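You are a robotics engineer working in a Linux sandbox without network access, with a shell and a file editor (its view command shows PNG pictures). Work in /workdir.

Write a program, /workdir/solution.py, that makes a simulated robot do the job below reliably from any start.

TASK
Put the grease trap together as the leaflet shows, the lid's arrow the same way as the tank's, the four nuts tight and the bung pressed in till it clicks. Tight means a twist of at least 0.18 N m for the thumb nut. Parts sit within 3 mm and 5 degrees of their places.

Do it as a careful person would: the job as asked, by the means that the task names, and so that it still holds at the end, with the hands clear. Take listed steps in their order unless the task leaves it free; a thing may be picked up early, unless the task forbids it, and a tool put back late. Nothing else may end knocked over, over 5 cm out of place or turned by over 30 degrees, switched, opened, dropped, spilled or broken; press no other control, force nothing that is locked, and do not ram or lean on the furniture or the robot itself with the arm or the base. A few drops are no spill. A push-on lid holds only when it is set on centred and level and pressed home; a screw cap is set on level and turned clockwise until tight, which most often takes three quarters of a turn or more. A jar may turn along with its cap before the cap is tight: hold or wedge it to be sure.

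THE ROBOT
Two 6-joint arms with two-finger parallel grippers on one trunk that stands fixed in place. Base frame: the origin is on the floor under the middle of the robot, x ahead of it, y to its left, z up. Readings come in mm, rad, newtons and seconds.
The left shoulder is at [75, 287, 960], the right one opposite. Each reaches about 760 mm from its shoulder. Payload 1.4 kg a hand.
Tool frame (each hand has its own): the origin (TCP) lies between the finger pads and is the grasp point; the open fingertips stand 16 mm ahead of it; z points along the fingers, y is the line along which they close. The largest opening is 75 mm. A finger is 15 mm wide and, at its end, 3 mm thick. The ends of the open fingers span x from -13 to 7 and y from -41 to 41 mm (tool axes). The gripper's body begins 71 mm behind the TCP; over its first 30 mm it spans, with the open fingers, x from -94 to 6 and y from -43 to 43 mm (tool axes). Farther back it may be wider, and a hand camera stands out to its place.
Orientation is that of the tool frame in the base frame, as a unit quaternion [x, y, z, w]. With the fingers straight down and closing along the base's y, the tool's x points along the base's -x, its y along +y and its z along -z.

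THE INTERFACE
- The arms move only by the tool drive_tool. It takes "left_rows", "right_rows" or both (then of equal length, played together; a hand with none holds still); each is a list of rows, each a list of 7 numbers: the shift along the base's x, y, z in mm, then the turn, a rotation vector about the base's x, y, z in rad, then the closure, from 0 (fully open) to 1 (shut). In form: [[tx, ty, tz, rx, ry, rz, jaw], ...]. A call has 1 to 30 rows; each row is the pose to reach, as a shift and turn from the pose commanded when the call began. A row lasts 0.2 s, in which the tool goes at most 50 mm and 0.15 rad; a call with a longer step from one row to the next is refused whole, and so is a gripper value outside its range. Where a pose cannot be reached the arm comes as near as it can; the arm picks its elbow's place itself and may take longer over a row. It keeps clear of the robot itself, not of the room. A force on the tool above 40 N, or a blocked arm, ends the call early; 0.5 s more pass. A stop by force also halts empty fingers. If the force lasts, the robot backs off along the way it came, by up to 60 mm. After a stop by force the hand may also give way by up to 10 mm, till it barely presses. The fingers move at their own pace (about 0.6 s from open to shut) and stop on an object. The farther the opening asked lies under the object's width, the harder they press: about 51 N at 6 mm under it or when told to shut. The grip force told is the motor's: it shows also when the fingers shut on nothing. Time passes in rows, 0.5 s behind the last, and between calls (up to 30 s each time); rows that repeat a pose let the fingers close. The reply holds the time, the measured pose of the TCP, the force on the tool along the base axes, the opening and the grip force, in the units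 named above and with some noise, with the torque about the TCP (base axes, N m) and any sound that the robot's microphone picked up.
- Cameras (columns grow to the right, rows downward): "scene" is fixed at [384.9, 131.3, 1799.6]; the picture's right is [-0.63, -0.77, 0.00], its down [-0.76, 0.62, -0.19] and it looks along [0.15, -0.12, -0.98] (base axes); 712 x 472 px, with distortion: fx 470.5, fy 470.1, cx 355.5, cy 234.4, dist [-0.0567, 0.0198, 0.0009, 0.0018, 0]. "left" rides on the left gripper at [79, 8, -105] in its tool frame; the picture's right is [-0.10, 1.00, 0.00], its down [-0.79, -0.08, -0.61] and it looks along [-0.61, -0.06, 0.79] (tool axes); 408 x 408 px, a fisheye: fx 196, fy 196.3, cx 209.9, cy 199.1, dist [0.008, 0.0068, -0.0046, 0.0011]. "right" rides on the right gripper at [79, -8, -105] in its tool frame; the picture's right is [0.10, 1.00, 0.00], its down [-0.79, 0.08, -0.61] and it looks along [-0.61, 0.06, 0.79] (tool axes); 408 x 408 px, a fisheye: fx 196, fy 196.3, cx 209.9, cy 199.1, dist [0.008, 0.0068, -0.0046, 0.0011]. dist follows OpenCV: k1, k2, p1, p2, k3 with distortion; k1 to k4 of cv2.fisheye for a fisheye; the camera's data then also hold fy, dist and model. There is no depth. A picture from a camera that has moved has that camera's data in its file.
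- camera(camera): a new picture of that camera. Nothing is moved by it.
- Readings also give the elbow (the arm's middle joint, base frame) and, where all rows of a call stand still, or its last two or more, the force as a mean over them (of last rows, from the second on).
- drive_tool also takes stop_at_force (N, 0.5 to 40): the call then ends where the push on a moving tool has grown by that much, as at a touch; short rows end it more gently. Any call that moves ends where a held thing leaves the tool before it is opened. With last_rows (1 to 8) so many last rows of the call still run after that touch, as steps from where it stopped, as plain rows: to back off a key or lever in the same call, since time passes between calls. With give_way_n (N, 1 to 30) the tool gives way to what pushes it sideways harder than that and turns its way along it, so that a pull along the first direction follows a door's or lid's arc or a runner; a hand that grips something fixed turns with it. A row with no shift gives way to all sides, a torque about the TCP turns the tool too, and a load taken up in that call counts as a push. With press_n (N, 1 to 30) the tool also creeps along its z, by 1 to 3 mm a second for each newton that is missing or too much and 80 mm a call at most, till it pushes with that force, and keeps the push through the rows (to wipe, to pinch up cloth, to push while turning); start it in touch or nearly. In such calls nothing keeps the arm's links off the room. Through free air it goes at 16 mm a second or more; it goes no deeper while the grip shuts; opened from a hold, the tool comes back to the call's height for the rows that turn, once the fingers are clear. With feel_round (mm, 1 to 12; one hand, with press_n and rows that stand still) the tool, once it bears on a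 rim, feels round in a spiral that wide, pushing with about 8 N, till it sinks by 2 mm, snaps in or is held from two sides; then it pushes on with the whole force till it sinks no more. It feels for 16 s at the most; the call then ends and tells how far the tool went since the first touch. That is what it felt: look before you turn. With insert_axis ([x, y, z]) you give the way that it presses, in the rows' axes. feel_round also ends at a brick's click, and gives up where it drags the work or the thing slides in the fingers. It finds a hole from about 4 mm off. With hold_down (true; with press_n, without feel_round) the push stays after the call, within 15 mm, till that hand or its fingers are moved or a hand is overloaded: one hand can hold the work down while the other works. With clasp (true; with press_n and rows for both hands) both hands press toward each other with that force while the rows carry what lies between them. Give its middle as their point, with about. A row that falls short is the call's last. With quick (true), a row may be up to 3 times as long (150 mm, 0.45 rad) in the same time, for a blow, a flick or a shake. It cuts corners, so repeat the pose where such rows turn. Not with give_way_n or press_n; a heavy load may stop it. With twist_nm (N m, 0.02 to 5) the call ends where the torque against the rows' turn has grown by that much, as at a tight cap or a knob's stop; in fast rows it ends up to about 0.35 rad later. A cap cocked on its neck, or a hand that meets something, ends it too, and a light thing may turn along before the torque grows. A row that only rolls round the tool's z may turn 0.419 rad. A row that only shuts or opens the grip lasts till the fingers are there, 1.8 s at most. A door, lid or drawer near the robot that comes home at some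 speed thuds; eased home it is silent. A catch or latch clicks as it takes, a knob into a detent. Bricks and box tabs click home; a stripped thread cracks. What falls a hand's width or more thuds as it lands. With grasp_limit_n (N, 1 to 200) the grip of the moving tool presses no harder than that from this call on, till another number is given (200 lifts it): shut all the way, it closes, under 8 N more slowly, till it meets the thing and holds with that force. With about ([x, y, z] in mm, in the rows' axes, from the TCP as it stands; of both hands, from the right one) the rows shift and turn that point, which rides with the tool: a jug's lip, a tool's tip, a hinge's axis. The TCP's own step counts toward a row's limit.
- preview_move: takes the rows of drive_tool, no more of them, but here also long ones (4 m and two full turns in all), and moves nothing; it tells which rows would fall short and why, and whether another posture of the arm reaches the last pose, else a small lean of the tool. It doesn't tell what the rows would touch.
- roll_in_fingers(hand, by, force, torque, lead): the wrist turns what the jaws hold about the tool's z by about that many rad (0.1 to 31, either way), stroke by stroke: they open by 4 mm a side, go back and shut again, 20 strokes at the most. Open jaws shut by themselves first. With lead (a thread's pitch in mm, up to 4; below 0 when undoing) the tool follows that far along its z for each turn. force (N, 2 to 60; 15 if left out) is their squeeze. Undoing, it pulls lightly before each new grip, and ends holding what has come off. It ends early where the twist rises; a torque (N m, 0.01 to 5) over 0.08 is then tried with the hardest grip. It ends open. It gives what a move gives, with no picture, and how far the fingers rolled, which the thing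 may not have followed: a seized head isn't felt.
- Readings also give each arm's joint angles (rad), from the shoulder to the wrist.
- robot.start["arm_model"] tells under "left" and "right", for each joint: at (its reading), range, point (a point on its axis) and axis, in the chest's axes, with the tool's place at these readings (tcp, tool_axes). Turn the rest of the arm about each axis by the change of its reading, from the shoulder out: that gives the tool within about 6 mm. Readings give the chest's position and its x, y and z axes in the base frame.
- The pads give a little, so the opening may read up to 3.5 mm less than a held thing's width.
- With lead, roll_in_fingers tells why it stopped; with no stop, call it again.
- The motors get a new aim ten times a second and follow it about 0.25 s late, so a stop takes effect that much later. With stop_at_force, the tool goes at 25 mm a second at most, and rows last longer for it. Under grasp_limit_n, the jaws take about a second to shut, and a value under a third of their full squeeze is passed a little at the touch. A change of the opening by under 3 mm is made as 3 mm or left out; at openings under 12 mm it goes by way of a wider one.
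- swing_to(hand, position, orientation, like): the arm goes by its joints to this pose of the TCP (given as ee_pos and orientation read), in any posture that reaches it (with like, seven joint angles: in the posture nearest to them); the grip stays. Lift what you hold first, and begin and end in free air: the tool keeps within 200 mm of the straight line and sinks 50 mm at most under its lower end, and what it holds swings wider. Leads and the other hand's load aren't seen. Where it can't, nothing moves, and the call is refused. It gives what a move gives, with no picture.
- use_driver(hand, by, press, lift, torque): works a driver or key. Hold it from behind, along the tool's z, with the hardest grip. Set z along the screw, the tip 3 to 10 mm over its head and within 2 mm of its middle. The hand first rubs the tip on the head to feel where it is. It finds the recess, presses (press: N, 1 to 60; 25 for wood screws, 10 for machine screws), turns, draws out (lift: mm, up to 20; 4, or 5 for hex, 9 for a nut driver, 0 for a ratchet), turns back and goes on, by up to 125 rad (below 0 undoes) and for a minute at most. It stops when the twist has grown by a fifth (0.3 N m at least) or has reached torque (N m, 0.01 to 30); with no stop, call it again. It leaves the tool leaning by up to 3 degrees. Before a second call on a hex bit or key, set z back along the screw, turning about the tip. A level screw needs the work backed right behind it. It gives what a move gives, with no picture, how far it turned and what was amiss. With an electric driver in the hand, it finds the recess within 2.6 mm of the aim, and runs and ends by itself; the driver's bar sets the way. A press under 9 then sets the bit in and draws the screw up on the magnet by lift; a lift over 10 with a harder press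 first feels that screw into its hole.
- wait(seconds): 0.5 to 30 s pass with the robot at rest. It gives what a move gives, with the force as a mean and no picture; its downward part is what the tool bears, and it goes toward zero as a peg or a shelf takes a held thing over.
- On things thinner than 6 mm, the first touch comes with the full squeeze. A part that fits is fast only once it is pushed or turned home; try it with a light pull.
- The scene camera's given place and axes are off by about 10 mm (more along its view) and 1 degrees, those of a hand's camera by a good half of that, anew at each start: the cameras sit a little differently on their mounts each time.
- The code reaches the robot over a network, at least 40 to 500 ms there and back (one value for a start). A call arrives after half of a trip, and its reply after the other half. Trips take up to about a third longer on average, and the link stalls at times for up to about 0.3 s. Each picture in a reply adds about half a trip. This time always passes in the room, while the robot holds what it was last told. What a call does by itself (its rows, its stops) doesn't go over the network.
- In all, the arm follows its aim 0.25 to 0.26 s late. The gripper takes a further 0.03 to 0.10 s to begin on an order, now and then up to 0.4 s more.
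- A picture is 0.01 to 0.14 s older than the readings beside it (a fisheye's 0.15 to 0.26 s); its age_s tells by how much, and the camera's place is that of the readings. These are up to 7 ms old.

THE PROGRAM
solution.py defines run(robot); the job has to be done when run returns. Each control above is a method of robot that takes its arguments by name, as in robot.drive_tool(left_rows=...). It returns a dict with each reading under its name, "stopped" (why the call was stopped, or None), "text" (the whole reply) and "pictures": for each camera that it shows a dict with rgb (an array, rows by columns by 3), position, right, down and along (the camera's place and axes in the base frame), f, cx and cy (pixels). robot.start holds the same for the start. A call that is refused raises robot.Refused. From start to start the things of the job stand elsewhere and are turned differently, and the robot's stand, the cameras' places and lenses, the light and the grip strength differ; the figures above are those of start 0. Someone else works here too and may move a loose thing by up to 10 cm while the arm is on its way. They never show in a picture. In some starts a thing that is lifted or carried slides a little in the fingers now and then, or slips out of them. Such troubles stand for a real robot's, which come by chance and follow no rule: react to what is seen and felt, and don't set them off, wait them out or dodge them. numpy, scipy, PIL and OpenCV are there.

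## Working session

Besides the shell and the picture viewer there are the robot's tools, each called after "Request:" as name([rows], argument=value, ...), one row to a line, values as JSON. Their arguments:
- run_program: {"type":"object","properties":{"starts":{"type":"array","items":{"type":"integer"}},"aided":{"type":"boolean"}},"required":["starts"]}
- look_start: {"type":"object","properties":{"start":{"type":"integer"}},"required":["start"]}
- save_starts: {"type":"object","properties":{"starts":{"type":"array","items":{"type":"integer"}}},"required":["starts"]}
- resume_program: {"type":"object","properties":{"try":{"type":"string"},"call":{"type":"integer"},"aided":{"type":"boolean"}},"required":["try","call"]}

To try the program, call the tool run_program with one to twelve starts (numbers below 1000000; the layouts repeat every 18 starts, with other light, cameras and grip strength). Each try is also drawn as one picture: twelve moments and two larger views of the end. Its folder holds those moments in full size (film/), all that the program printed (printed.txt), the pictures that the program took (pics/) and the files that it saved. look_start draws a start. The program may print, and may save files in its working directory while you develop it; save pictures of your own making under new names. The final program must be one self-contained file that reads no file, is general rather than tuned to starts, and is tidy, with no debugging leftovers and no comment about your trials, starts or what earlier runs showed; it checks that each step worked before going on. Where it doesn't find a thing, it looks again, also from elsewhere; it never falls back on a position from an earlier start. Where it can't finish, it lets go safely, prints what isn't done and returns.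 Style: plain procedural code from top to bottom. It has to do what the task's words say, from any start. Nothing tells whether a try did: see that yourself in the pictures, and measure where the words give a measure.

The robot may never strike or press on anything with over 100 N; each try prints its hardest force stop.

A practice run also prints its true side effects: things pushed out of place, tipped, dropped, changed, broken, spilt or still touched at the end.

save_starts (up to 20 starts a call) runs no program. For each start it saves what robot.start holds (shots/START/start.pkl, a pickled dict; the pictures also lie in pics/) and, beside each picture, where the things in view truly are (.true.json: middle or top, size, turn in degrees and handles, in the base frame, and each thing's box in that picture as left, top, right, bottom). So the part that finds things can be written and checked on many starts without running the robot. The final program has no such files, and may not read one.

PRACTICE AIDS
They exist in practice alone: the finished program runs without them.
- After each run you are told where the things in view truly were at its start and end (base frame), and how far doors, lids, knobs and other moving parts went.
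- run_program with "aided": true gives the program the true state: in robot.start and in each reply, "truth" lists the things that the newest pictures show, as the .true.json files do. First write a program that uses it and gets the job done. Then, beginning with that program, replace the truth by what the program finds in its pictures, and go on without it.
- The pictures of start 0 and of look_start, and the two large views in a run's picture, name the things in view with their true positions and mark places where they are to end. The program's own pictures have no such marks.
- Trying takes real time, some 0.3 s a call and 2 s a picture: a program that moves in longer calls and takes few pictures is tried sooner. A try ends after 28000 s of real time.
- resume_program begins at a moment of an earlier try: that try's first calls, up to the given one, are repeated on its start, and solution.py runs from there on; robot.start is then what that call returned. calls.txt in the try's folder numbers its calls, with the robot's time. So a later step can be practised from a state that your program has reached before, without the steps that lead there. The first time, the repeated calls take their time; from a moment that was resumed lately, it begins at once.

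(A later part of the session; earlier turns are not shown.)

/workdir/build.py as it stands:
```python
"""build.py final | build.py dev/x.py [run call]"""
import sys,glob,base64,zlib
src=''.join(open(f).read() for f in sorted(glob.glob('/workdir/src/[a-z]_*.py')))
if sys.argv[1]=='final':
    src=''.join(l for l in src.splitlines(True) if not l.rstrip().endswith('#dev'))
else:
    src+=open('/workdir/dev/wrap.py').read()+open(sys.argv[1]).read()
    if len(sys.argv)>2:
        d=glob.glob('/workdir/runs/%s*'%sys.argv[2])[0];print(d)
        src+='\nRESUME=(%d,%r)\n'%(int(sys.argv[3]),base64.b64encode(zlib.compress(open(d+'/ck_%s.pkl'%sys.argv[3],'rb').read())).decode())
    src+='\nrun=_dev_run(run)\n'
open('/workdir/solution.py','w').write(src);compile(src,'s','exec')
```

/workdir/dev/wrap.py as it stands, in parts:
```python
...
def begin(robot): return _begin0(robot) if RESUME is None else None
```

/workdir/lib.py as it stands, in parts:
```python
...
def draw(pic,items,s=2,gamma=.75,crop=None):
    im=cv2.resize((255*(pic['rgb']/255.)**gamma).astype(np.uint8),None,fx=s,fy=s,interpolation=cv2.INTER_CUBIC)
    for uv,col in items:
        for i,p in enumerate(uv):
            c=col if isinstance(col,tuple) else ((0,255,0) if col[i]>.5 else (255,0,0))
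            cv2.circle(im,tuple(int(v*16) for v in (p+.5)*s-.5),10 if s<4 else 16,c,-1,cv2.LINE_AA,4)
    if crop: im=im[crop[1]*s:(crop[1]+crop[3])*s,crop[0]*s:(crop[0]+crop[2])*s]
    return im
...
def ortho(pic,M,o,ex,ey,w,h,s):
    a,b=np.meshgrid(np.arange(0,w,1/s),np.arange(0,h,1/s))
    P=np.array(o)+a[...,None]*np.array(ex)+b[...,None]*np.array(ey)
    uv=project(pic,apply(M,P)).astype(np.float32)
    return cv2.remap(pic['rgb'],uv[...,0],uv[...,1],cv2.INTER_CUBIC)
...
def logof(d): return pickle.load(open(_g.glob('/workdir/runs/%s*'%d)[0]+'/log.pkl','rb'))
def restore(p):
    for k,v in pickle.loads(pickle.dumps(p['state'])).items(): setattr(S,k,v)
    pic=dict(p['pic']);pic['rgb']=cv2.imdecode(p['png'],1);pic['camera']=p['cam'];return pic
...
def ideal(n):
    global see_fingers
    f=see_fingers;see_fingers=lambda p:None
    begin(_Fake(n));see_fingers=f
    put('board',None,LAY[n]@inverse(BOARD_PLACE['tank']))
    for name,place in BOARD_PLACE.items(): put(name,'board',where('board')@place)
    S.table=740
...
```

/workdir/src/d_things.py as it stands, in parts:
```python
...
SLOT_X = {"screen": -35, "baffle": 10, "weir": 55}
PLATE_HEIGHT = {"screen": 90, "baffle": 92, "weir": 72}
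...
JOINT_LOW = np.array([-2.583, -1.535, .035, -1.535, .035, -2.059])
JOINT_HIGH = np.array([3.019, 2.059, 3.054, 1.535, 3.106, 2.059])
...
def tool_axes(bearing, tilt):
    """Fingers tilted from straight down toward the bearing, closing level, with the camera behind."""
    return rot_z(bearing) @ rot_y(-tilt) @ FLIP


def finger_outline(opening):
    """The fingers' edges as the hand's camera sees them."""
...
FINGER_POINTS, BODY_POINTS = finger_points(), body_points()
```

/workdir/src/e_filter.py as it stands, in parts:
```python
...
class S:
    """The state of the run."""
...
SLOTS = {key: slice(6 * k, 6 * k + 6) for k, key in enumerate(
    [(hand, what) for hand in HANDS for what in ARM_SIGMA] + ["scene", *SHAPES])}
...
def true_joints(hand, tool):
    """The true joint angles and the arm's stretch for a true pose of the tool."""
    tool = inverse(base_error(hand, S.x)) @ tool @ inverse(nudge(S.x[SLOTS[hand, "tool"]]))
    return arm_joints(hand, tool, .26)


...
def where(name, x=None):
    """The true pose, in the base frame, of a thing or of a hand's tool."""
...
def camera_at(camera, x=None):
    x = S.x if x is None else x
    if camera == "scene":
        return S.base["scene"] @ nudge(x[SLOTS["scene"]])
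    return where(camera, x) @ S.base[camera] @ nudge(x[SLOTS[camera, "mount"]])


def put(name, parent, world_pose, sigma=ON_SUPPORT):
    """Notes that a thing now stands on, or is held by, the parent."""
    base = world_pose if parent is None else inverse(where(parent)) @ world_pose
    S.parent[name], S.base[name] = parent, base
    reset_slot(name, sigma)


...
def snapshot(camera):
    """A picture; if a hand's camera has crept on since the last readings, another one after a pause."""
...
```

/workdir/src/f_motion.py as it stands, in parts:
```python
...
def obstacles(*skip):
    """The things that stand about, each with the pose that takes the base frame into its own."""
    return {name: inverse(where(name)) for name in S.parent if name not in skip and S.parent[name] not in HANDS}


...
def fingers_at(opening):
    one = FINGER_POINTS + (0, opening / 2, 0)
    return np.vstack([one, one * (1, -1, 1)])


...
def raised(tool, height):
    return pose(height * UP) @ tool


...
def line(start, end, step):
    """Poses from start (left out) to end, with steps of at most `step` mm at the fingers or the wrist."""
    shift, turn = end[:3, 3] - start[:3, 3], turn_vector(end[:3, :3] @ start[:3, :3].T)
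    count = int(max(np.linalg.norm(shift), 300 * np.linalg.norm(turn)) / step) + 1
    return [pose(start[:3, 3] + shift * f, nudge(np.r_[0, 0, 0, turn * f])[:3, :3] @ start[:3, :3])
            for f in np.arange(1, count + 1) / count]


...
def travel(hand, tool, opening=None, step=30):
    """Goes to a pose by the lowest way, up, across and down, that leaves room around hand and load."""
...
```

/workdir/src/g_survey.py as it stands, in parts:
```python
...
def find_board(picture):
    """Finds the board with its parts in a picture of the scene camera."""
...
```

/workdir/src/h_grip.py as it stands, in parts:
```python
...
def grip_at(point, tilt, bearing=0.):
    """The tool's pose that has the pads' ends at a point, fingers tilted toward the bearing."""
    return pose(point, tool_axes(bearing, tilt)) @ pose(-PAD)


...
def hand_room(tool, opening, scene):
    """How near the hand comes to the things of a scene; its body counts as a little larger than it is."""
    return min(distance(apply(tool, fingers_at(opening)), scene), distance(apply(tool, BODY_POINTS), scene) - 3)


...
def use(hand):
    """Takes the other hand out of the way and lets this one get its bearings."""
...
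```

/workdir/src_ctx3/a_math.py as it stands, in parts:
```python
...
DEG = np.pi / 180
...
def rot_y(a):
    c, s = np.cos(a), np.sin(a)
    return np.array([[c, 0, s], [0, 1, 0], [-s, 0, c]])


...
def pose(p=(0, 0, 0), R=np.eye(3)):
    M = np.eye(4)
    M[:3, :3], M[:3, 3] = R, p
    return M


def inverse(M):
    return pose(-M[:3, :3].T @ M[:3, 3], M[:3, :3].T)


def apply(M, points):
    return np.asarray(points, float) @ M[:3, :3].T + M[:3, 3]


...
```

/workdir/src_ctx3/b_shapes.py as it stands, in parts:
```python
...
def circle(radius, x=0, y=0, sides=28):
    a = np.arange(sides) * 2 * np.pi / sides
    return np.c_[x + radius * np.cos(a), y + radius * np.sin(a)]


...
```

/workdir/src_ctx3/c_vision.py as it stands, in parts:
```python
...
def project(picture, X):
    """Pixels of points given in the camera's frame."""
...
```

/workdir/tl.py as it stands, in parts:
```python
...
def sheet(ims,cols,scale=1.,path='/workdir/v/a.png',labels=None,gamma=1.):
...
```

```bash
cd /workdir && cat > s27.py <<'E'
exec(open('lib.py').read())
np.set_printoptions(precision=0,suppress=True,linewidth=200)
for n,err in ((14,12),(14,0),(2,0),(1,0),(4,0)):
  for name,gone in (('screen',()),('baffle',('screen',)),('weir',('screen','baffle'))):
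    ideal(n); S.x[SLOTS['left','base']][0]=-err
    for g in gone: put(g,'tank',where('tank')@pose((SLOT_X[g],0,18)))
    W=where(name);sc=obstacles(name);G=where('tank')@pose((SLOT_X[name],0,18));H=PLATE_HEIGHT[name]
    print('start',n,err,name,'  cells: stretch(max of 0,20 up) / room / fall')
    for y,d in ((-15,15),(-30,15),(-45,15),(-52,15),(-50,25)):
        row=[]
        for t in range(25,81,5):
            g=grip_at((0,y,H-d),t*DEG,90*DEG)
            L=W@pose((0,0,8),rot_y(-4.5*DEG))@pose((0,0,-8))
            st=max(true_joints('left',L@pose((0,0,h))@g)[1] for h in (0,20))
            q=true_joints('left',L@g)[0]; lim=np.minimum(q-JOINT_LOW,JOINT_HIGH-q).min()
            fall=next((h for h in range(0,120,3) if hand_room(raised(G@g,h),14,sc)>3),99)
            row.append('%2d:%3d%s%3d/%2d'%(t,st,'/' if lim>.07 else '!',hand_room(L@g,22,sc),fall))
        print('  y',y,'d',d,*row)
E
python3 s27.py
```

```text
start 14 12 screen   cells: stretch(max of 0,20 up) / room / fall
  y -15 d 15 25:605/ 22/ 0 30:594/ 22/ 0 35:584/ 21/ 0 40:574/ 13/ 0 45:564/  0/ 0 50:555/-10/ 0 55:546/-12/ 3 60:537/-12/ 6 65:528/-11/12 70:519/-10/15 75:511/-10/18 80:503/ -9/24
  y -30 d 15 25:598/ 22/ 0 30:588/ 22/ 0 35:578/ 21/ 3 40:569/ 13/ 3 45:560/  4/ 9 50:551/ -1/ 9 55:542/ -4/12 60:533/-12/15 65:525/-11/18 70:516/-10/21 75:508/ -9/24 80:500/ -8/27
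  y -45 d 15 25:592/ 22/21 30:583/ 22/21 35:573/ 21/24 40:564/ 18/24 45:555/ 10/24 50:547/  9/24 55:539/  2/21 60:531/  2/24 65:523/  1/24 70:514/  0/24 75:506/ -3/27 80:498/ -7/27
  y -52 d 15 25:590/ 22/27 30:580/ 22/27 35:571/ 21/30 40:562/ 20/30 45:553/ 16/30 50:545/  9/27 55:537/  9/27 60:529/  9/27 65:522/  8/27 70:514/  6/27 75:505/  3/30 80:497/ -7/30
  y -50 d 25 25:589/ 19/39 30:579/ 19/39 35:570/ 18/39 40:561/ 12/39 45:553/ 10/39 50:545/  6/36 55:537/  7/36 60:529/  7/36 65:522/  5/36 70:514/  2/39 75:506/ -5/39 80:498/ -9/39
start 14 12 baffle   cells: stretch(max of 0,20 up) / room / fall
  y -15 d 15 25:520/ 24/ 0 30:508/ 24/ 0 35:496/ 17/ 0 40:484/  5/ 0 45:473/  0/ 0 50:462/ -9/ 0 55:451/-11/ 0 60:441/-20/ 3 65:431/-22/ 9 70:421/-30/12 75:413/-29/18 80:406/-26/21
  y -30 d 15 25:513/ 24/ 0 30:501/ 24/ 0 35:489/ 17/ 0 40:478/  6/ 3 45:467/  2/ 6 50:457/  0/ 9 55:447/ -4/ 9 60:437/-10/12 65:427/-13/15 70:417/-15/18 75:409/-18/21 80:402/-22/24
  y -45 d 15 25:506/ 24/21 30:494/ 23/21 35:483/ 18/21 40:473/ 13/21 45:462/ 11/21 50:452/  4/21 55:442/  2/21 60:433/  2/21 65:424/  1/21 70:414/  0/24 75:406/ -3/24 80:399/ -7/27
  y -52 d 15 25:503/ 23/27 30:491/ 22/27 35:481/ 20/27 40:470/ 15/27 45:460/ 11/27 50:450/ 11/27 55:441/  9/27 60:432/  9/27 65:422/  8/24 70:413/  4/27 75:405/  0/27 80:397/ -5/27
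  y -50 d 25 25:502/ 17/36 30:490/ 14/36 35:479/ 12/36 40:469/ 12/36 45:459/  7/36 50:449/  6/33 55:440/  7/33 60:431/  7/33 65:422/  1/36 70:414/ -1/36 75:406/ -5/36 80:399/ -8/36
start 14 12 weir   cells: stretch(max of 0,20 up) / room / fall
  y -15 d 15 25:559/ 18/ 0 30:548/  6/ 0 35:537/ -5/ 0 40:526/ -5/ 6 45:516/-10/ 9 50:506/-19/18 55:497/-20/21 60:487/-27/24 65:479/-28/30 70:471/-30/33 75:463/-25/36 80:457/-27/42
  y -30 d 15 25:552/ 18/ 9 30:541/  6/15 35:531/  2/21 40:520/ -4/21 45:511/ -5/27 50:501/ -8/27 55:492/-12/30 60:484/-12/33 65:475/-13/36 70:468/-15/39 75:460/-18/42 80:454/-13/45
  y -45 d 15 25:545/ 18/39 30:535/ 13/39 35:525/  7/42 40:515/  0/42 45:506/  2/42 50:497/  1/42 55:489/  2/39 60:480/ -2/42 65:472/ -7/42 70:465/ -4/42 75:458/-10/45 80:451/-16/45
  y -52 d 15 25:542/ 18/45 30:532/ 13/45 35:522/ 10/48 40:513/  6/48 45:504/  6/48 50:495/  7/45 55:487/  2/45 60:479/ -2/45 65:471/ -7/45 70:464/ -5/45 75:457/-10/48 80:449/-17/48
  y -50 d 25 25:542/ 14/57 30:532/  8/57 35:522/  0/57 40:512/  3/57 45:504/  4/57 50:495/  0/54 55:487/ -5/54 60:479/ -6/54 65:472/ -7/54 70:465/-13/57 75:458/-19/57 80:451/-23/57
start 14 0 screen   cells: stretch(max of 0,20 up) / room / fall
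  y -15 d 15 25:593/ 22/ 0 30:583/ 22/ 0 35:572/ 21/ 0 40:563/ 13/ 0 45:553/  0/ 0 50:544/-10/ 0 55:535/-12/ 3 60:526/-12/ 6 65:517/-11/12 70:508/-10/15 75:500/-10/18 80:492/ -9/24
  y -30 d 15 25:587/ 22/ 0 30:577/ 22/ 0 35:567/ 21/ 3 40:558/ 13/ 3 45:548/  4/ 9 50:540/ -1/ 9 55:531/ -4/12 60:523/-12/15 65:514/-11/18 70:506/-10/21 75:498/ -9/24 80:489/ -8/27
  y -45 d 15 25:581/ 22/21 30:571/ 22/21 35:562/ 21/24 40:553/ 18/24 45:544/ 10/24 50:536/  9/24 55:528/  2/21 60:520/  2/24 65:512/  1/24 70:504/  0/24 75:496/ -3/27 80:487/ -7/27
  y -52 d 15 25:578/ 22/27 30:569/ 22/27 35:560/ 21/30 40:551/ 20/30 45:542/ 16/30 50:534/  9/27 55:527/  9/27 60:519/  9/27 65:511/  8/27 70:503/  6/27 75:495/  3/30 80:487/ -7/30
  y -50 d 25 25:577/ 19/39 30:568/ 19/39 35:559/ 18/39 40:550/ 12/39 45:542/ 10/39 50:534/  6/36 55:526/  7/36 60:519/  7/36 65:511/  5/36 70:504/  2/39 75:496/ -5/39 80:488/ -9/39
start 14 0 baffle   cells: stretch(max of 0,20 up) / room / fall
  y -15 d 15 25:509/ 24/ 0 30:497/ 24/ 0 35:485/ 17/ 0 40:473/  5/ 0 45:462/  0/ 0 50:451/ -9/ 0 55:440/-11/ 0 60:430/-20/ 3 65:420/-22/ 9 70:410/-30/12 75:402/-29/18 80:395/-26/21
  y -30 d 15 25:501/ 24/ 0 30:490/ 24/ 0 35:478/ 17/ 0 40:467/  6/ 3 45:456/  2/ 6 50:446/  0/ 9 55:435/ -4/ 9 60:426/-10/12 65:416/-13/15 70:406/-15/18 75:398/-18/21 80:391/-22/24
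  y -45 d 15 25:494/ 24/21 30:483/ 23/21 35:472/ 18/21 40:461/ 13/21 45:451/ 11/21 50:441/  4/21 55:432/  2/21 60:422/  2/21 65:413/  1/21 70:404/  0/24 75:395/ -3/24 80:388/ -7/27
  y -52 d 15 25:491/ 23/27 30:480/ 22/27 35:469/ 20/27 40:459/ 15/27 45:449/ 11/27 50:439/ 11/27 55:430/  9/27 60:421/  9/27 65:412/  8/24 70:403/  4/27 75:394/  0/27 80:386/ -5/27
  y -50 d 25 25:490/ 17/36 30:479/ 14/36 35:468/ 12/36 40:458/ 12/36 45:448/  7/36 50:438/  6/33 55:429/  7/33 60:420/  7/33 65:411/  1/36 70:403/ -1/36 75:395/ -5/36 80:388/ -8/36
start 14 0 weir   cells: stretch(max of 0,20 up) / room / fall
  y -15 d 15 25:547/ 18/ 0 30:536/  6/ 0 35:525/ -5/ 0 40:515/ -5/ 6 45:504/-10/ 9 50:495/-19/18 55:485/-20/21 60:476/-27/24 65:468/-28/30 70:460/-30/33 75:452/-25/36 80:446/-27/42
  y -30 d 15 25:540/ 18/ 9 30:530/  6/15 35:519/  2/21 40:509/ -4/21 45:499/ -5/27 50:490/ -8/27 55:481/-12/30 60:473/-12/33 65:464/-13/36 70:457/-15/39 75:449/-18/42 80:443/-13/45
  y -45 d 15 25:534/ 18/39 30:523/ 13/39 35:514/  7/42 40:504/  0/42 45:495/  2/42 50:486/  1/42 55:478/  2/39 60:470/ -2/42 65:462/ -7/42 70:454/ -4/42 75:447/-10/45 80:440/-16/45
  y -52 d 15 25:531/ 18/45 30:521/ 13/45 35:511/ 10/48 40:502/  6/48 45:493/  6/48 50:484/  7/45 55:476/  2/45 60:468/ -2/45 65:461/ -7/45 70:454/ -5/45 75:446/-10/48 80:439/-17/48
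  y -50 d 25 25:530/ 14/57 30:520/  8/57 35:510/  0/57 40:501/  3/57 45:492/  4/57 50:484/  0/54 55:476/ -5/54 60:468/ -6/54 65:461/ -7/54 70:454/-13/57 75:448/-19/57 80:441/-23/57
start 2 0 screen   cells: stretch(max of 0,20 up) / room / fall
  y -15 d 15 25:582/ 22/ 0 30:571/ 22/ 0 35:560/ 21/ 0 40:550/ 13/ 0 45:540/  0/ 0 50:530/-10/ 0 55:520/-12/ 3 60:511/-12/ 6 65:502/-11/12 70:493/-10/15 75:485/-10/18 80:477/ -9/24
  y -30 d 15 25:575/ 22/ 0 30:565/ 22/ 0 35:554/ 21/ 3 40:544/ 13/ 3 45:535/  4/ 9 50:525/ -1/ 9 55:516/ -4/12 60:507/-12/15 65:499/-11/18 70:490/-10/21 75:482/ -9/24 80:474/ -8/27
  y -45 d 15 25:569/ 22/21 30:559/ 22/21 35:549/ 21/24 40:539/ 18/24 45:530/ 10/24 50:521/  9/24 55:513/  2/21 60:504/  2/24 65:496/  1/24 70:487/  0/24 75:479/ -3/27 80:471/ -7/27
  y -52 d 15 25:566/ 22/27 30:556/ 22/27 35:546/ 21/30 40:537/ 20/30 45:528/ 16/30 50:520/  9/27 55:511/  9/27 60:503/  9/27 65:495/  8/27 70:487/  6/27 75:478/  3/30 80:470/ -7/30
  y -50 d 25 25:565/ 19/39 30:555/ 19/39 35:546/ 18/39 40:536/ 12/39 45:528/ 10/39 50:519/  6/36 55:511/  7/36 60:503/  7/36 65:495/  5/36 70:487/  2/39 75:479/ -5/39 80:472/ -9/39
start 2 0 baffle   cells: stretch(max of 0,20 up) / room / fall
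  y -15 d 15 25:499/ 24/ 0 30:486/ 24/ 0 35:474/ 17/ 0 40:461/  5/ 0 45:449/  0/ 0 50:438/ -9/ 0 55:427/-11/ 0 60:416/-20/ 3 65:405/-22/ 9 70:396/-30/12 75:387/-29/18 80:381/-26/21
  y -30 d 15 25:491/ 24/ 0 30:479/ 24/ 0 35:467/ 17/ 0 40:455/  6/ 3 45:443/  2/ 6 50:432/  0/ 9 55:422/ -4/ 9 60:411/-10/12 65:401/-13/15 70:391/-15/18 75:383/-18/21 80:376/-22/24
  y -45 d 15 25:484/ 24/21 30:472/ 23/21 35:460/ 18/21 40:449/ 13/21 45:438/ 11/21 50:427/  4/21 55:417/  2/21 60:407/  2/21 65:398/  1/21 70:388/  0/24 75:380/ -3/24 80:372/ -7/27
  y -52 d 15 25:481/ 23/27 30:469/ 22/27 35:457/ 20/27 40:446/ 15/27 45:436/ 11/27 50:425/ 11/27 55:415/  9/27 60:406/  9/27 65:396/  8/24 70:387/  4/27 75:378/  0/27 80:371/ -5/27
  y -50 d 25 25:479/ 17/36 30:468/ 14/36 35:456/ 12/36 40:445/ 12/36 45:435/  7/36 50:424/  6/33 55:415/  7/33 60:405/  7/33 65:396/  1/36 70:387/ -1/36 75:379/ -5/36 80:373/ -8/36
start 2 0 weir   cells: stretch(max of 0,20 up) / room / fall
  y -15 d 15 25:537/ 18/ 0 30:525/  6/ 0 35:513/ -5/ 0 40:502/ -5/ 6 45:492/-10/ 9 50:481/-19/18 55:471/-20/21 60:462/-27/24 65:453/-28/30 70:445/-30/33 75:437/-25/36 80:432/-27/42
  y -30 d 15 25:529/ 18/ 9 30:518/  6/15 35:507/  2/21 40:496/ -4/21 45:486/ -5/27 50:476/ -8/27 55:467/-12/30 60:458/-12/33 65:449/-13/36 70:441/-15/39 75:434/-18/42 80:428/-13/45
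  y -45 d 15 25:522/ 18/39 30:512/ 13/39 35:501/  7/42 40:491/  0/42 45:481/  2/42 50:472/  1/42 55:463/  2/39 60:454/ -2/42 65:446/ -7/42 70:438/ -4/42 75:431/-10/45 80:424/-16/45
  y -52 d 15 25:519/ 18/45 30:509/ 13/45 35:498/ 10/48 40:488/  6/48 45:479/  6/48 50:470/  7/45 55:461/  2/45 60:453/ -2/45 65:445/ -7/45 70:437/ -5/45 75:430/-10/48 80:423/-17/48
  y -50 d 25 25:519/ 14/57 30:508/  8/57 35:498/  0/57 40:488/  3/57 45:478/  4/57 50:470/  0/54 55:461/ -5/54 60:453/ -6/54 65:445/ -7/54 70:438/-13/57 75:431/-19/57 80:425/-23/57
start 1 0 screen   cells: stretch(max of 0,20 up) / room / fall
  y -15 d 15 25:563/ 22/ 0 30:551/ 22/ 0 35:539/ 21/ 0 40:528/ 13/ 0 45:517/  0/ 0 50:507/-10/ 0 55:497/-12/ 3 60:487/-12/ 6 65:477/-11/12 70:468/-10/15 75:459/-10/18 80:452/ -9/24
  y -30 d 15 25:556/ 22/ 0 30:544/ 22/ 0 35:533/ 21/ 3 40:522/ 13/ 3 45:512/  4/ 9 50:502/ -1/ 9 55:492/ -4/12 60:482/-12/15 65:473/-11/18 70:464/-10/21 75:456/ -9/24 80:448/ -8/27
  y -45 d 15 25:549/ 22/21 30:538/ 22/21 35:527/ 21/24 40:517/ 18/24 45:507/ 10/24 50:497/  9/24 55:488/  2/21 60:479/  2/24 65:470/  1/24 70:461/  0/24 75:453/ -3/27 80:445/ -7/27
  y -52 d 15 25:546/ 22/27 30:535/ 22/27 35:524/ 21/30 40:514/ 20/30 45:505/ 16/30 50:495/  9/27 55:486/  9/27 60:477/  9/27 65:468/  8/27 70:460/  6/27 75:451/  3/30 80:444/ -7/30
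  y -50 d 25 25:545/ 19/39 30:534/ 19/39 35:524/ 18/39 40:514/ 12/39 45:504/ 10/39 50:495/  6/36 55:486/  7/36 60:477/  7/36 65:468/  5/36 70:460/  2/39 75:453/ -5/39 80:445/ -9/39
start 1 0 baffle   cells: stretch(max of 0,20 up) / room / fall
  y -15 d 15 25:482/ 24/ 0 30:468/ 24/ 0 35:455/ 17/ 0 40:442/  5/ 0 45:429/  0/ 0 50:417/ -9/ 0 55:405/-11/ 0 60:393/-20/ 3 65:382/-22/ 9 70:372/-30/12 75:364/-29/18 80:358/-26/21
  y -30 d 15 25:474/ 24/ 0 30:461/ 24/ 0 35:447/ 17/ 0 40:435/  6/ 3 45:422/  2/ 6 50:410/  0/ 9 55:399/ -4/ 9 60:388/-10/12 65:377/-13/15 70:367/-15/18 75:359/-18/21 80:353/-22/24
  y -45 d 15 25:466/ 24/21 30:453/ 23/21 35:440/ 18/21 40:428/ 13/21 45:416/ 11/21 50:405/  4/21 55:394/  2/21 60:383/  2/21 65:373/  1/21 70:363/  0/24 75:354/ -3/24 80:348/ -7/27
  y -52 d 15 25:462/ 23/27 30:450/ 22/27 35:437/ 20/27 40:425/ 15/27 45:414/ 11/27 50:402/ 11/27 55:392/  9/27 60:381/  9/27 65:371/  8/24 70:361/  4/27 75:353/  0/27 80:346/ -5/27
  y -50 d 25 25:461/ 17/36 30:448/ 14/36 35:436/ 12/36 40:424/ 12/36 45:413/  7/36 50:401/  6/33 55:391/  7/33 60:381/  7/33 65:371/  1/36 70:362/ -1/36 75:354/ -5/36 80:348/ -8/36
start 1 0 weir   cells: stretch(max of 0,20 up) / room / fall
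  y -15 d 15 25:518/ 18/ 0 30:506/  6/ 0 35:493/ -5/ 0 40:481/ -5/ 6 45:470/-10/ 9 50:459/-19/18 55:448/-20/21 60:438/-27/24 65:429/-28/30 70:420/-30/33 75:413/-25/36 80:408/-27/42
  y -30 d 15 25:510/ 18/ 9 30:498/  6/15 35:486/  2/21 40:475/ -4/21 45:464/ -5/27 50:453/ -8/27 55:443/-12/30 60:433/-12/33 65:424/-13/36 70:416/-15/39 75:409/-18/42 80:403/-13/45
  y -45 d 15 25:503/ 18/39 30:491/ 13/39 35:480/  7/42 40:469/  0/42 45:458/  2/42 50:448/  1/42 55:438/  2/39 60:429/ -2/42 65:420/ -7/42 70:412/ -4/42 75:405/-10/45 80:399/-16/45
  y -52 d 15 25:500/ 18/45 30:488/ 13/45 35:477/ 10/48 40:466/  6/48 45:456/  6/48 50:446/  7/45 55:436/  2/45 60:427/ -2/45 65:419/ -7/45 70:411/ -5/45 75:403/-10/48 80:397/-17/48
  y -50 d 25 25:499/ 14/57 30:487/  8/57 35:476/  0/57 40:466/  3/57 45:455/  4/57 50:446/  0/54 55:436/ -5/54 60:427/ -6/54 65:419/ -7/54 70:412/-13/57 75:405/-19/57 80:400/-23/57
start 4 0 screen   cells: stretch(max of 0,20 up) / room / fall
  y -15 d 15 25:550/ 22/ 0 30:539/ 22/ 0 35:528/ 21/ 0 40:517/ 13/ 0 45:507/  0/ 0 50:497/-10/ 0 55:487/-12/ 3 60:477/-12/ 6 65:468/-11/12 70:459/-10/15 75:451/-10/18 80:443/ -9/24
  y -30 d 15 25:543/ 22/ 0 30:532/ 22/ 0 35:522/ 21/ 3 40:512/ 13/ 3 45:502/  4/ 9 50:492/ -1/ 9 55:483/ -4/12 60:474/-12/15 65:465/-11/18 70:456/-10/21 75:448/ -9/24 80:440/ -8/27
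  y -45 d 15 25:537/ 22/21 30:526/ 22/21 35:516/ 21/24 40:507/ 18/24 45:497/ 10/24 50:488/  9/24 55:479/  2/21 60:471/  2/24 65:463/  1/24 70:454/  0/24 75:446/ -3/27 80:438/ -7/27
  y -52 d 15 25:534/ 22/27 30:524/ 22/27 35:514/ 21/30 40:504/ 20/30 45:495/ 16/30 50:486/  9/27 55:478/  9/27 60:470/  9/27 65:462/  8/27 70:453/  6/27 75:445/  3/30 80:437/ -7/30
  y -50 d 25 25:533/ 19/39 30:523/ 19/39 35:513/ 18/39 40:503/ 12/39 45:494/ 10/39 50:486/  6/36 55:477/  7/36 60:469/  7/36 65:461/  5/36 70:454/  2/39 75:446/ -5/39 80:438/ -9/39
start 4 0 baffle   cells: stretch(max of 0,20 up) / room / fall
  y -15 d 15 25:468/ 24/ 0 30:455/ 24/ 0 35:442/ 17/ 0 40:429/  5/ 0 45:417/  0/ 0 50:405/ -9/ 0 55:394/-11/ 0 60:383/-20/ 3 65:372/-22/ 9 70:362/-30/12 75:354/-29/18 80:347/-26/21
  y -30 d 15 25:460/ 24/ 0 30:447/ 24/ 0 35:435/ 17/ 0 40:423/  6/ 3 45:411/  2/ 6 50:400/  0/ 9 55:389/ -4/ 9 60:378/-10/12 65:368/-13/15 70:358/-15/18 75:349/-18/21 80:343/-22/24
  y -45 d 15 25:453/ 24/21 30:440/ 23/21 35:428/ 18/21 40:417/ 13/21 45:405/ 11/21 50:395/  4/21 55:384/  2/21 60:374/  2/21 65:364/  1/21 70:354/  0/24 75:346/ -3/24 80:339/ -7/27
  y -52 d 15 25:449/ 23/27 30:437/ 22/27 35:425/ 20/27 40:414/ 15/27 45:403/ 11/27 50:392/ 11/27 55:382/  9/27 60:372/  9/27 65:363/  8/24 70:353/  4/27 75:344/  0/27 80:337/ -5/27
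  y -50 d 25 25:448/ 17/36 30:436/ 14/36 35:424/ 12/36 40:413/ 12/36 45:402/  7/36 50:391/  6/33 55:381/  7/33 60:372/  7/33 65:362/  1/36 70:353/ -1/36 75:346/ -5/36 80:339/ -8/36
start 4 0 weir   cells: stretch(max of 0,20 up) / room / fall
  y -15 d 15 25:505/ 18/ 0 30:493/  6/ 0 35:481/ -5/ 0 40:469/ -5/ 6 45:458/-10/ 9 50:448/-19/18 55:438/-20/21 60:428/-27/24 65:419/-28/30 70:411/-30/33 75:404/-25/36 80:398/-27/42
  y -30 d 15 25:497/ 18/ 9 30:486/  6/15 35:474/  2/21 40:463/ -4/21 45:453/ -5/27 50:443/ -8/27 55:433/-12/30 60:424/-12/33 65:415/-13/36 70:407/-15/39 75:400/-18/42 80:394/-13/45
  y -45 d 15 25:490/ 18/39 30:479/ 13/39 35:468/  7/42 40:458/  0/42 45:448/  2/42 50:438/  1/42 55:429/  2/39 60:421/ -2/42 65:412/ -7/42 70:405/ -4/42 75:397/-10/45 80:391/-16/45
  y -52 d 15 25:487/ 18/45 30:476/ 13/45 35:466/ 10/48 40:455/  6/48 45:446/  6/48 50:437/  7/45 55:428/  2/45 60:419/ -2/45 65:411/ -7/45 70:403/ -5/45 75:396/-10/48 80:390/-17/48
  y -50 d 25 25:486/ 14/57 30:475/  8/57 35:465/  0/57 40:455/  3/57 45:445/  4/57 50:436/  0/54 55:427/ -5/54 60:419/ -6/54 65:412/ -7/54 70:405/-13/57 75:398/-19/57 80:392/-23/57
```

```bash
cd /workdir && cat > dev/x2.py <<'E'
def main(robot):
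    pic=begin(robot); find_board(pic)
    use('right')
    travel('left',pose((330,200,1060),tool_axes(-60*DEG,40*DEG)))
    for b in (0,45,-45):
        travel('right',pose((410,-130,960),tool_axes(b*DEG,0)),30)
        travel('left',pose((350,20,1045),tool_axes(-90*DEG,52*DEG)))
        snapshot('left'); snapshot('scene')
        travel('left',pose((330,120,1060),tool_axes(-80*DEG,45*DEG)))
    travel('right',pose((450,-130,960),tool_axes(0,45*DEG)),30)
    travel('left',pose((340,20,990),tool_axes(-90*DEG,52*DEG)))
    snapshot('left'); snapshot('scene')
run=main
E
python3 build.py dev/x2.py
```

```text
(no output)
```

Request:
run_program(starts=[11], aided=true)

```text
start 11: the program ran to its end; ended at 54 s after 27 calls; force stops 0; side effects: none; picture: runs/032_start11/film.png
truly, at the start (base frame, mm): grease trap tank middle [445.0, -15.0, 818.0], turned -87.0 degrees; perforated screen middle [486.0, -303.0, 797.0], turned -87.0 degrees; arched baffle middle [480.0, -204.0, 798.0], turned -87.0 degrees; low weir middle [483.0, -254.0, 788.0], turned -87.0 degrees; crumb strainer middle [341.0, -237.0, 798.0], turned 3.0 degrees; outlet pipe middle [347.0, -346.0, 792.0], turned -87.0 degrees; trap lid middle [388.0, 244.0, 768.0], turned 3.0 degrees; thumb nut middle [291.0, 101.0, 761.0], turned -87.0 degrees; thumb nut middle [295.0, 41.0, 761.0], turned -87.0 degrees; thumb nut middle [298.0, -19.0, 761.0], turned -87.0 degrees; thumb nut middle [302.0, -79.0, 761.0], turned -87.0 degrees; inspection bung middle [305.0, -139.0, 765.0], turned -87.0 degrees; white parts board middle [403.0, -18.0, 754.0], turned -87.0 degrees
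truly, at the end (base frame, mm): grease trap tank middle [445.0, -15.0, 818.0], turned -87.0 degrees; perforated screen middle [486.0, -303.0, 797.0], turned -87.0 degrees; arched baffle middle [480.0, -204.0, 798.0], turned -87.0 degrees; low weir middle [483.0, -254.0, 788.0], turned -87.0 degrees; crumb strainer middle [341.0, -237.0, 798.0], turned 3.0 degrees; outlet pipe middle [347.0, -346.0, 792.0], turned -87.0 degrees; trap lid middle [388.0, 244.0, 768.0], turned 3.0 degrees; thumb nut middle [291.0, 101.0, 761.0], turned -87.0 degrees; thumb nut middle [295.0, 41.0, 761.0], turned -87.0 degrees; thumb nut middle [298.0, -19.0, 761.0], turned -87.0 degrees; thumb nut middle [302.0, -79.0, 761.0], turned -87.0 degrees; inspection bung middle [305.0, -139.0, 765.0], turned -87.0 degrees; white parts board middle [403.0, -18.0, 754.0], turned -87.0 degrees; grease trap leaflet middle [767.0, 1.0, 873.0], turned -97.0 degrees
```

```bash
cd /workdir && cat > s28.py <<'E'
exec(open('lib.py').read())
L=logof('032_start11');ims=[]
for p in L['pics']:
    if p['cam']!='left': continue
    pic=restore(p)
    M=inverse(camera_at('left'))@where('right')
    ims.append(draw(pic,[],2,gamma=.6)); 
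    ims.append(draw(pic,[(project(pic,apply(M,BODY_POINTS)),(0,255,0)),(project(pic,apply(M,fingers_at(30))),(255,0,0))],2,gamma=.6))
sheet([ims[0],ims[1],ims[6],ims[7]],2)
E
python3 s28.py
```

```text
(no output)
```

View /workdir/v/a.png

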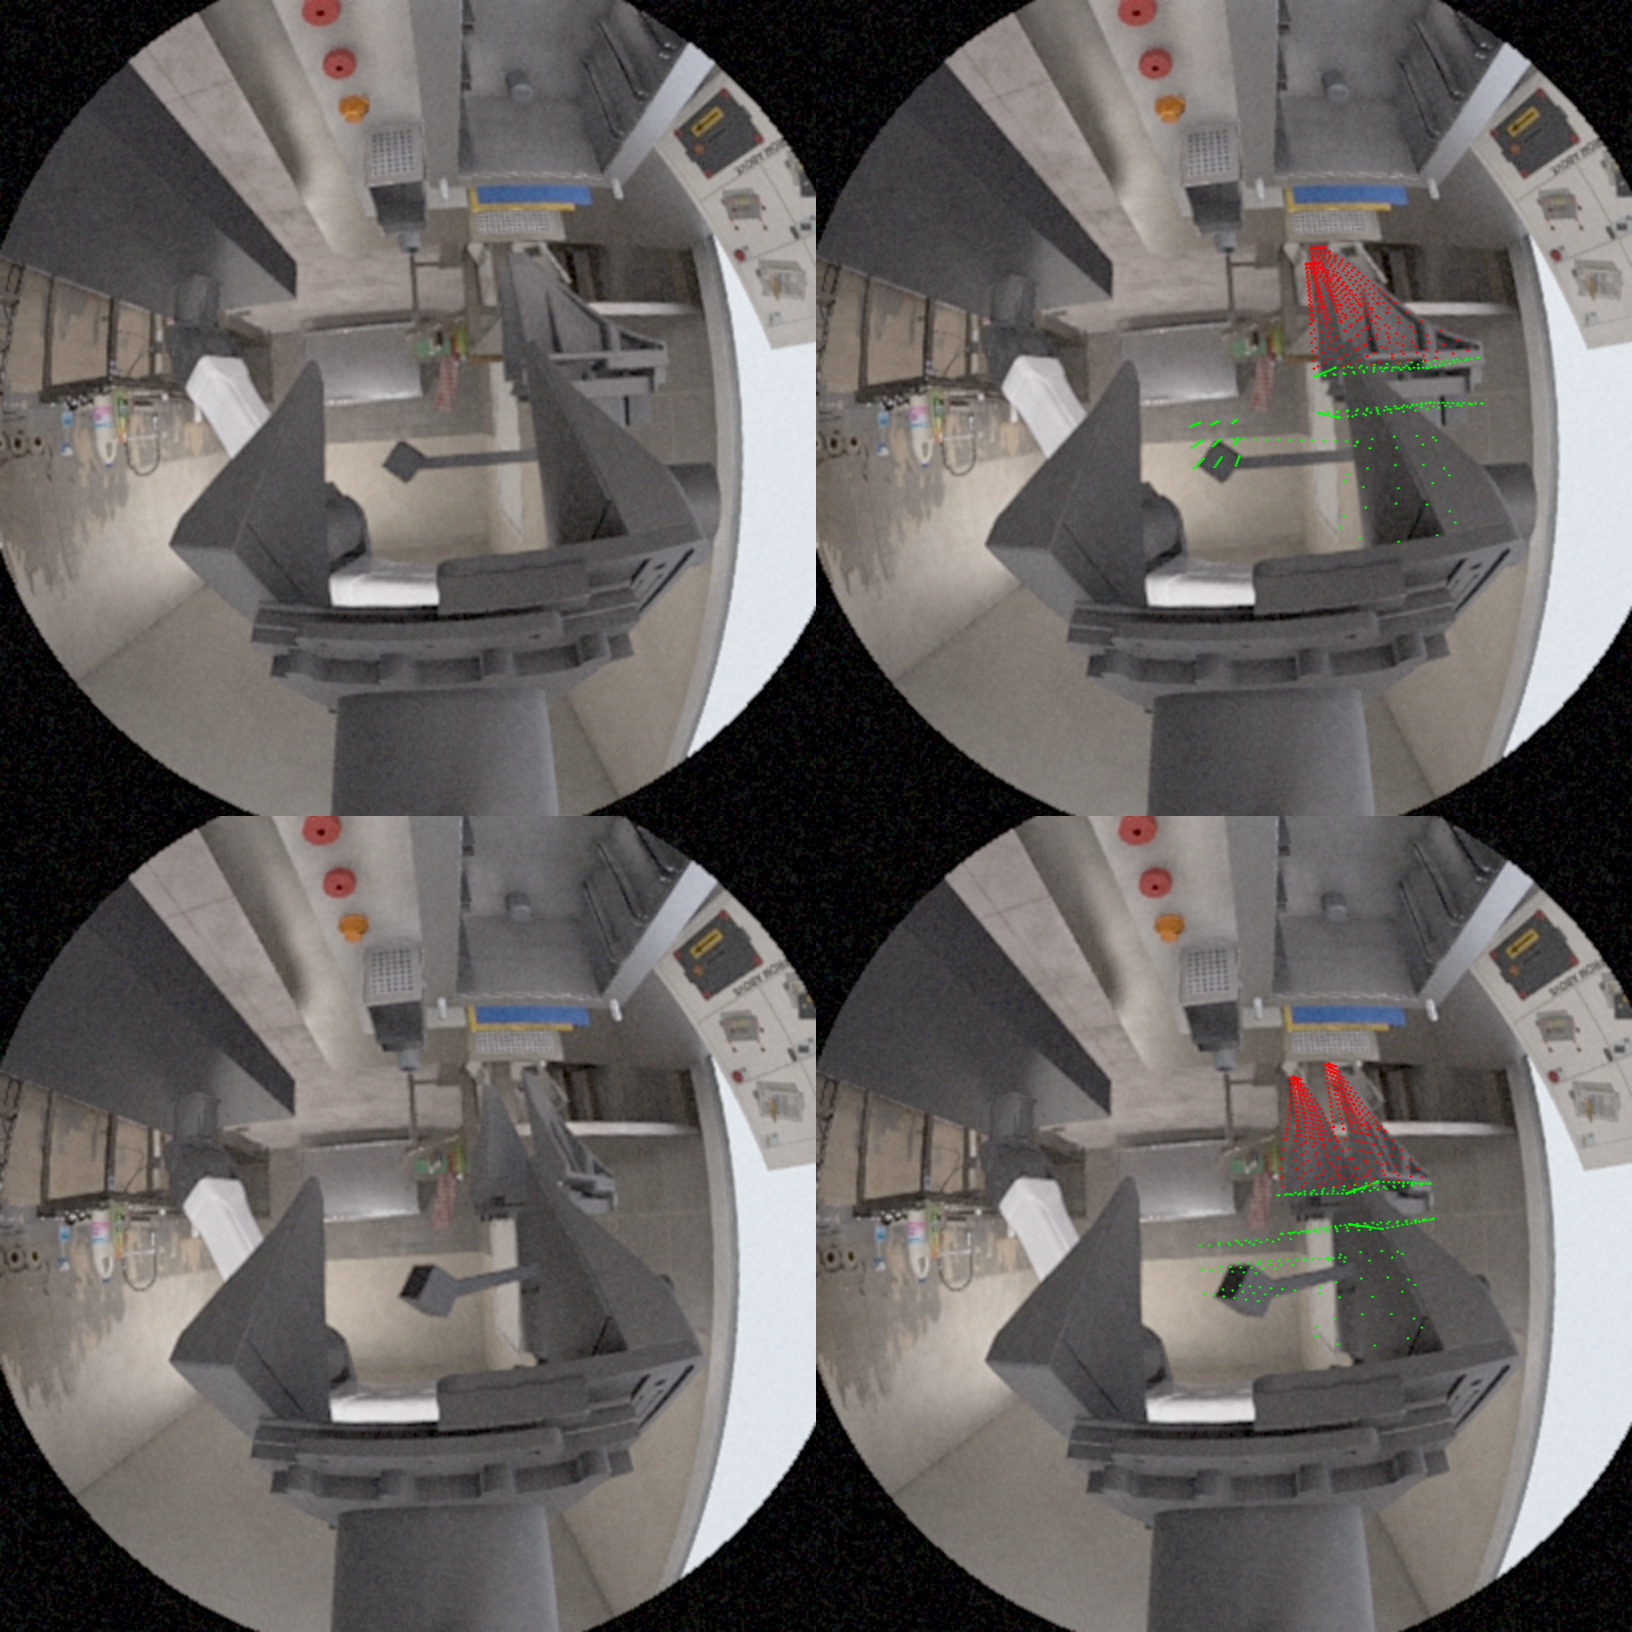

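```bash
cd /workdir && cat > s28.py <<'E'
exec(open('lib.py').read())
L=logof('032_start11');ims=[]
P=[p for p in L['pics'] if p['cam']=='left']
print([p['n'] for p in P])
# align with the finger outline, then fit a box in camera axes
cam0=pose((79,-8,-105),np.column_stack([(.10,1,0),(-.79,.08,-.61),(-.61,.06,.79)]))
u,_,v=np.linalg.svd(cam0[:3,:3]);cam0[:3,:3]=u@v
for p in P:
    pic=restore(p)
    M=inverse(camera_at('left'))@where('right')
    print(inverse(M)[:3,3], S.base['right'][:3,3])
    im=ortho(pic,M,(120,-8,-150),(-1,0,0),(0,0,1),230,180,4)
    im=(255*(im/255.)**.6).astype(np.uint8)
    for x in range(120,-111,-20): cv2.line(im,((120-x)*4,0),((120-x)*4,12),(255,255,0),1); cv2.putText(im,str(x),((120-x)*4,24),0,.4,(255,255,0))
    for z in range(-140,30,20): cv2.line(im,(0,(z+150)*4),(12,(z+150)*4),(255,255,0),1); cv2.putText(im,str(z),(12,(z+150)*4+4),0,.4,(255,255,0))
    def mk(X,c):
        uv=project(pic,apply(M,X)); 
        for Q in X:
            e=inverse(M)[:3,3]; t=(-8-e[1])/(Q[1]-e[1]); R=e+t*(Q-e); cv2.circle(im,(int((120-R[0])*4),int((R[2]+150)*4)),2,c,-1)
    mk(np.array([(79,-8,-105.)]),(0,255,0)); mk(finger_outline(30)['edges'][:,:3],(255,0,0))
    ims.append(im)
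sheet(ims,2)
E
python3 s28.py
```

```text
[9, 11, 16, 21, 26]
[ 52.54 276.53 -86.72] [  79.89   -6.88 -104.1 ]
[ 52.58 276.66 -86.79] [  79.89   -6.88 -104.1 ]
[-162.07  233.33  -88.56] [  79.89   -6.88 -104.1 ]
[232.32 158.89 -87.39] [  79.89   -6.88 -104.1 ]
[ 49.57 278.53 -94.84] [  79.89   -6.88 -104.1 ]
```

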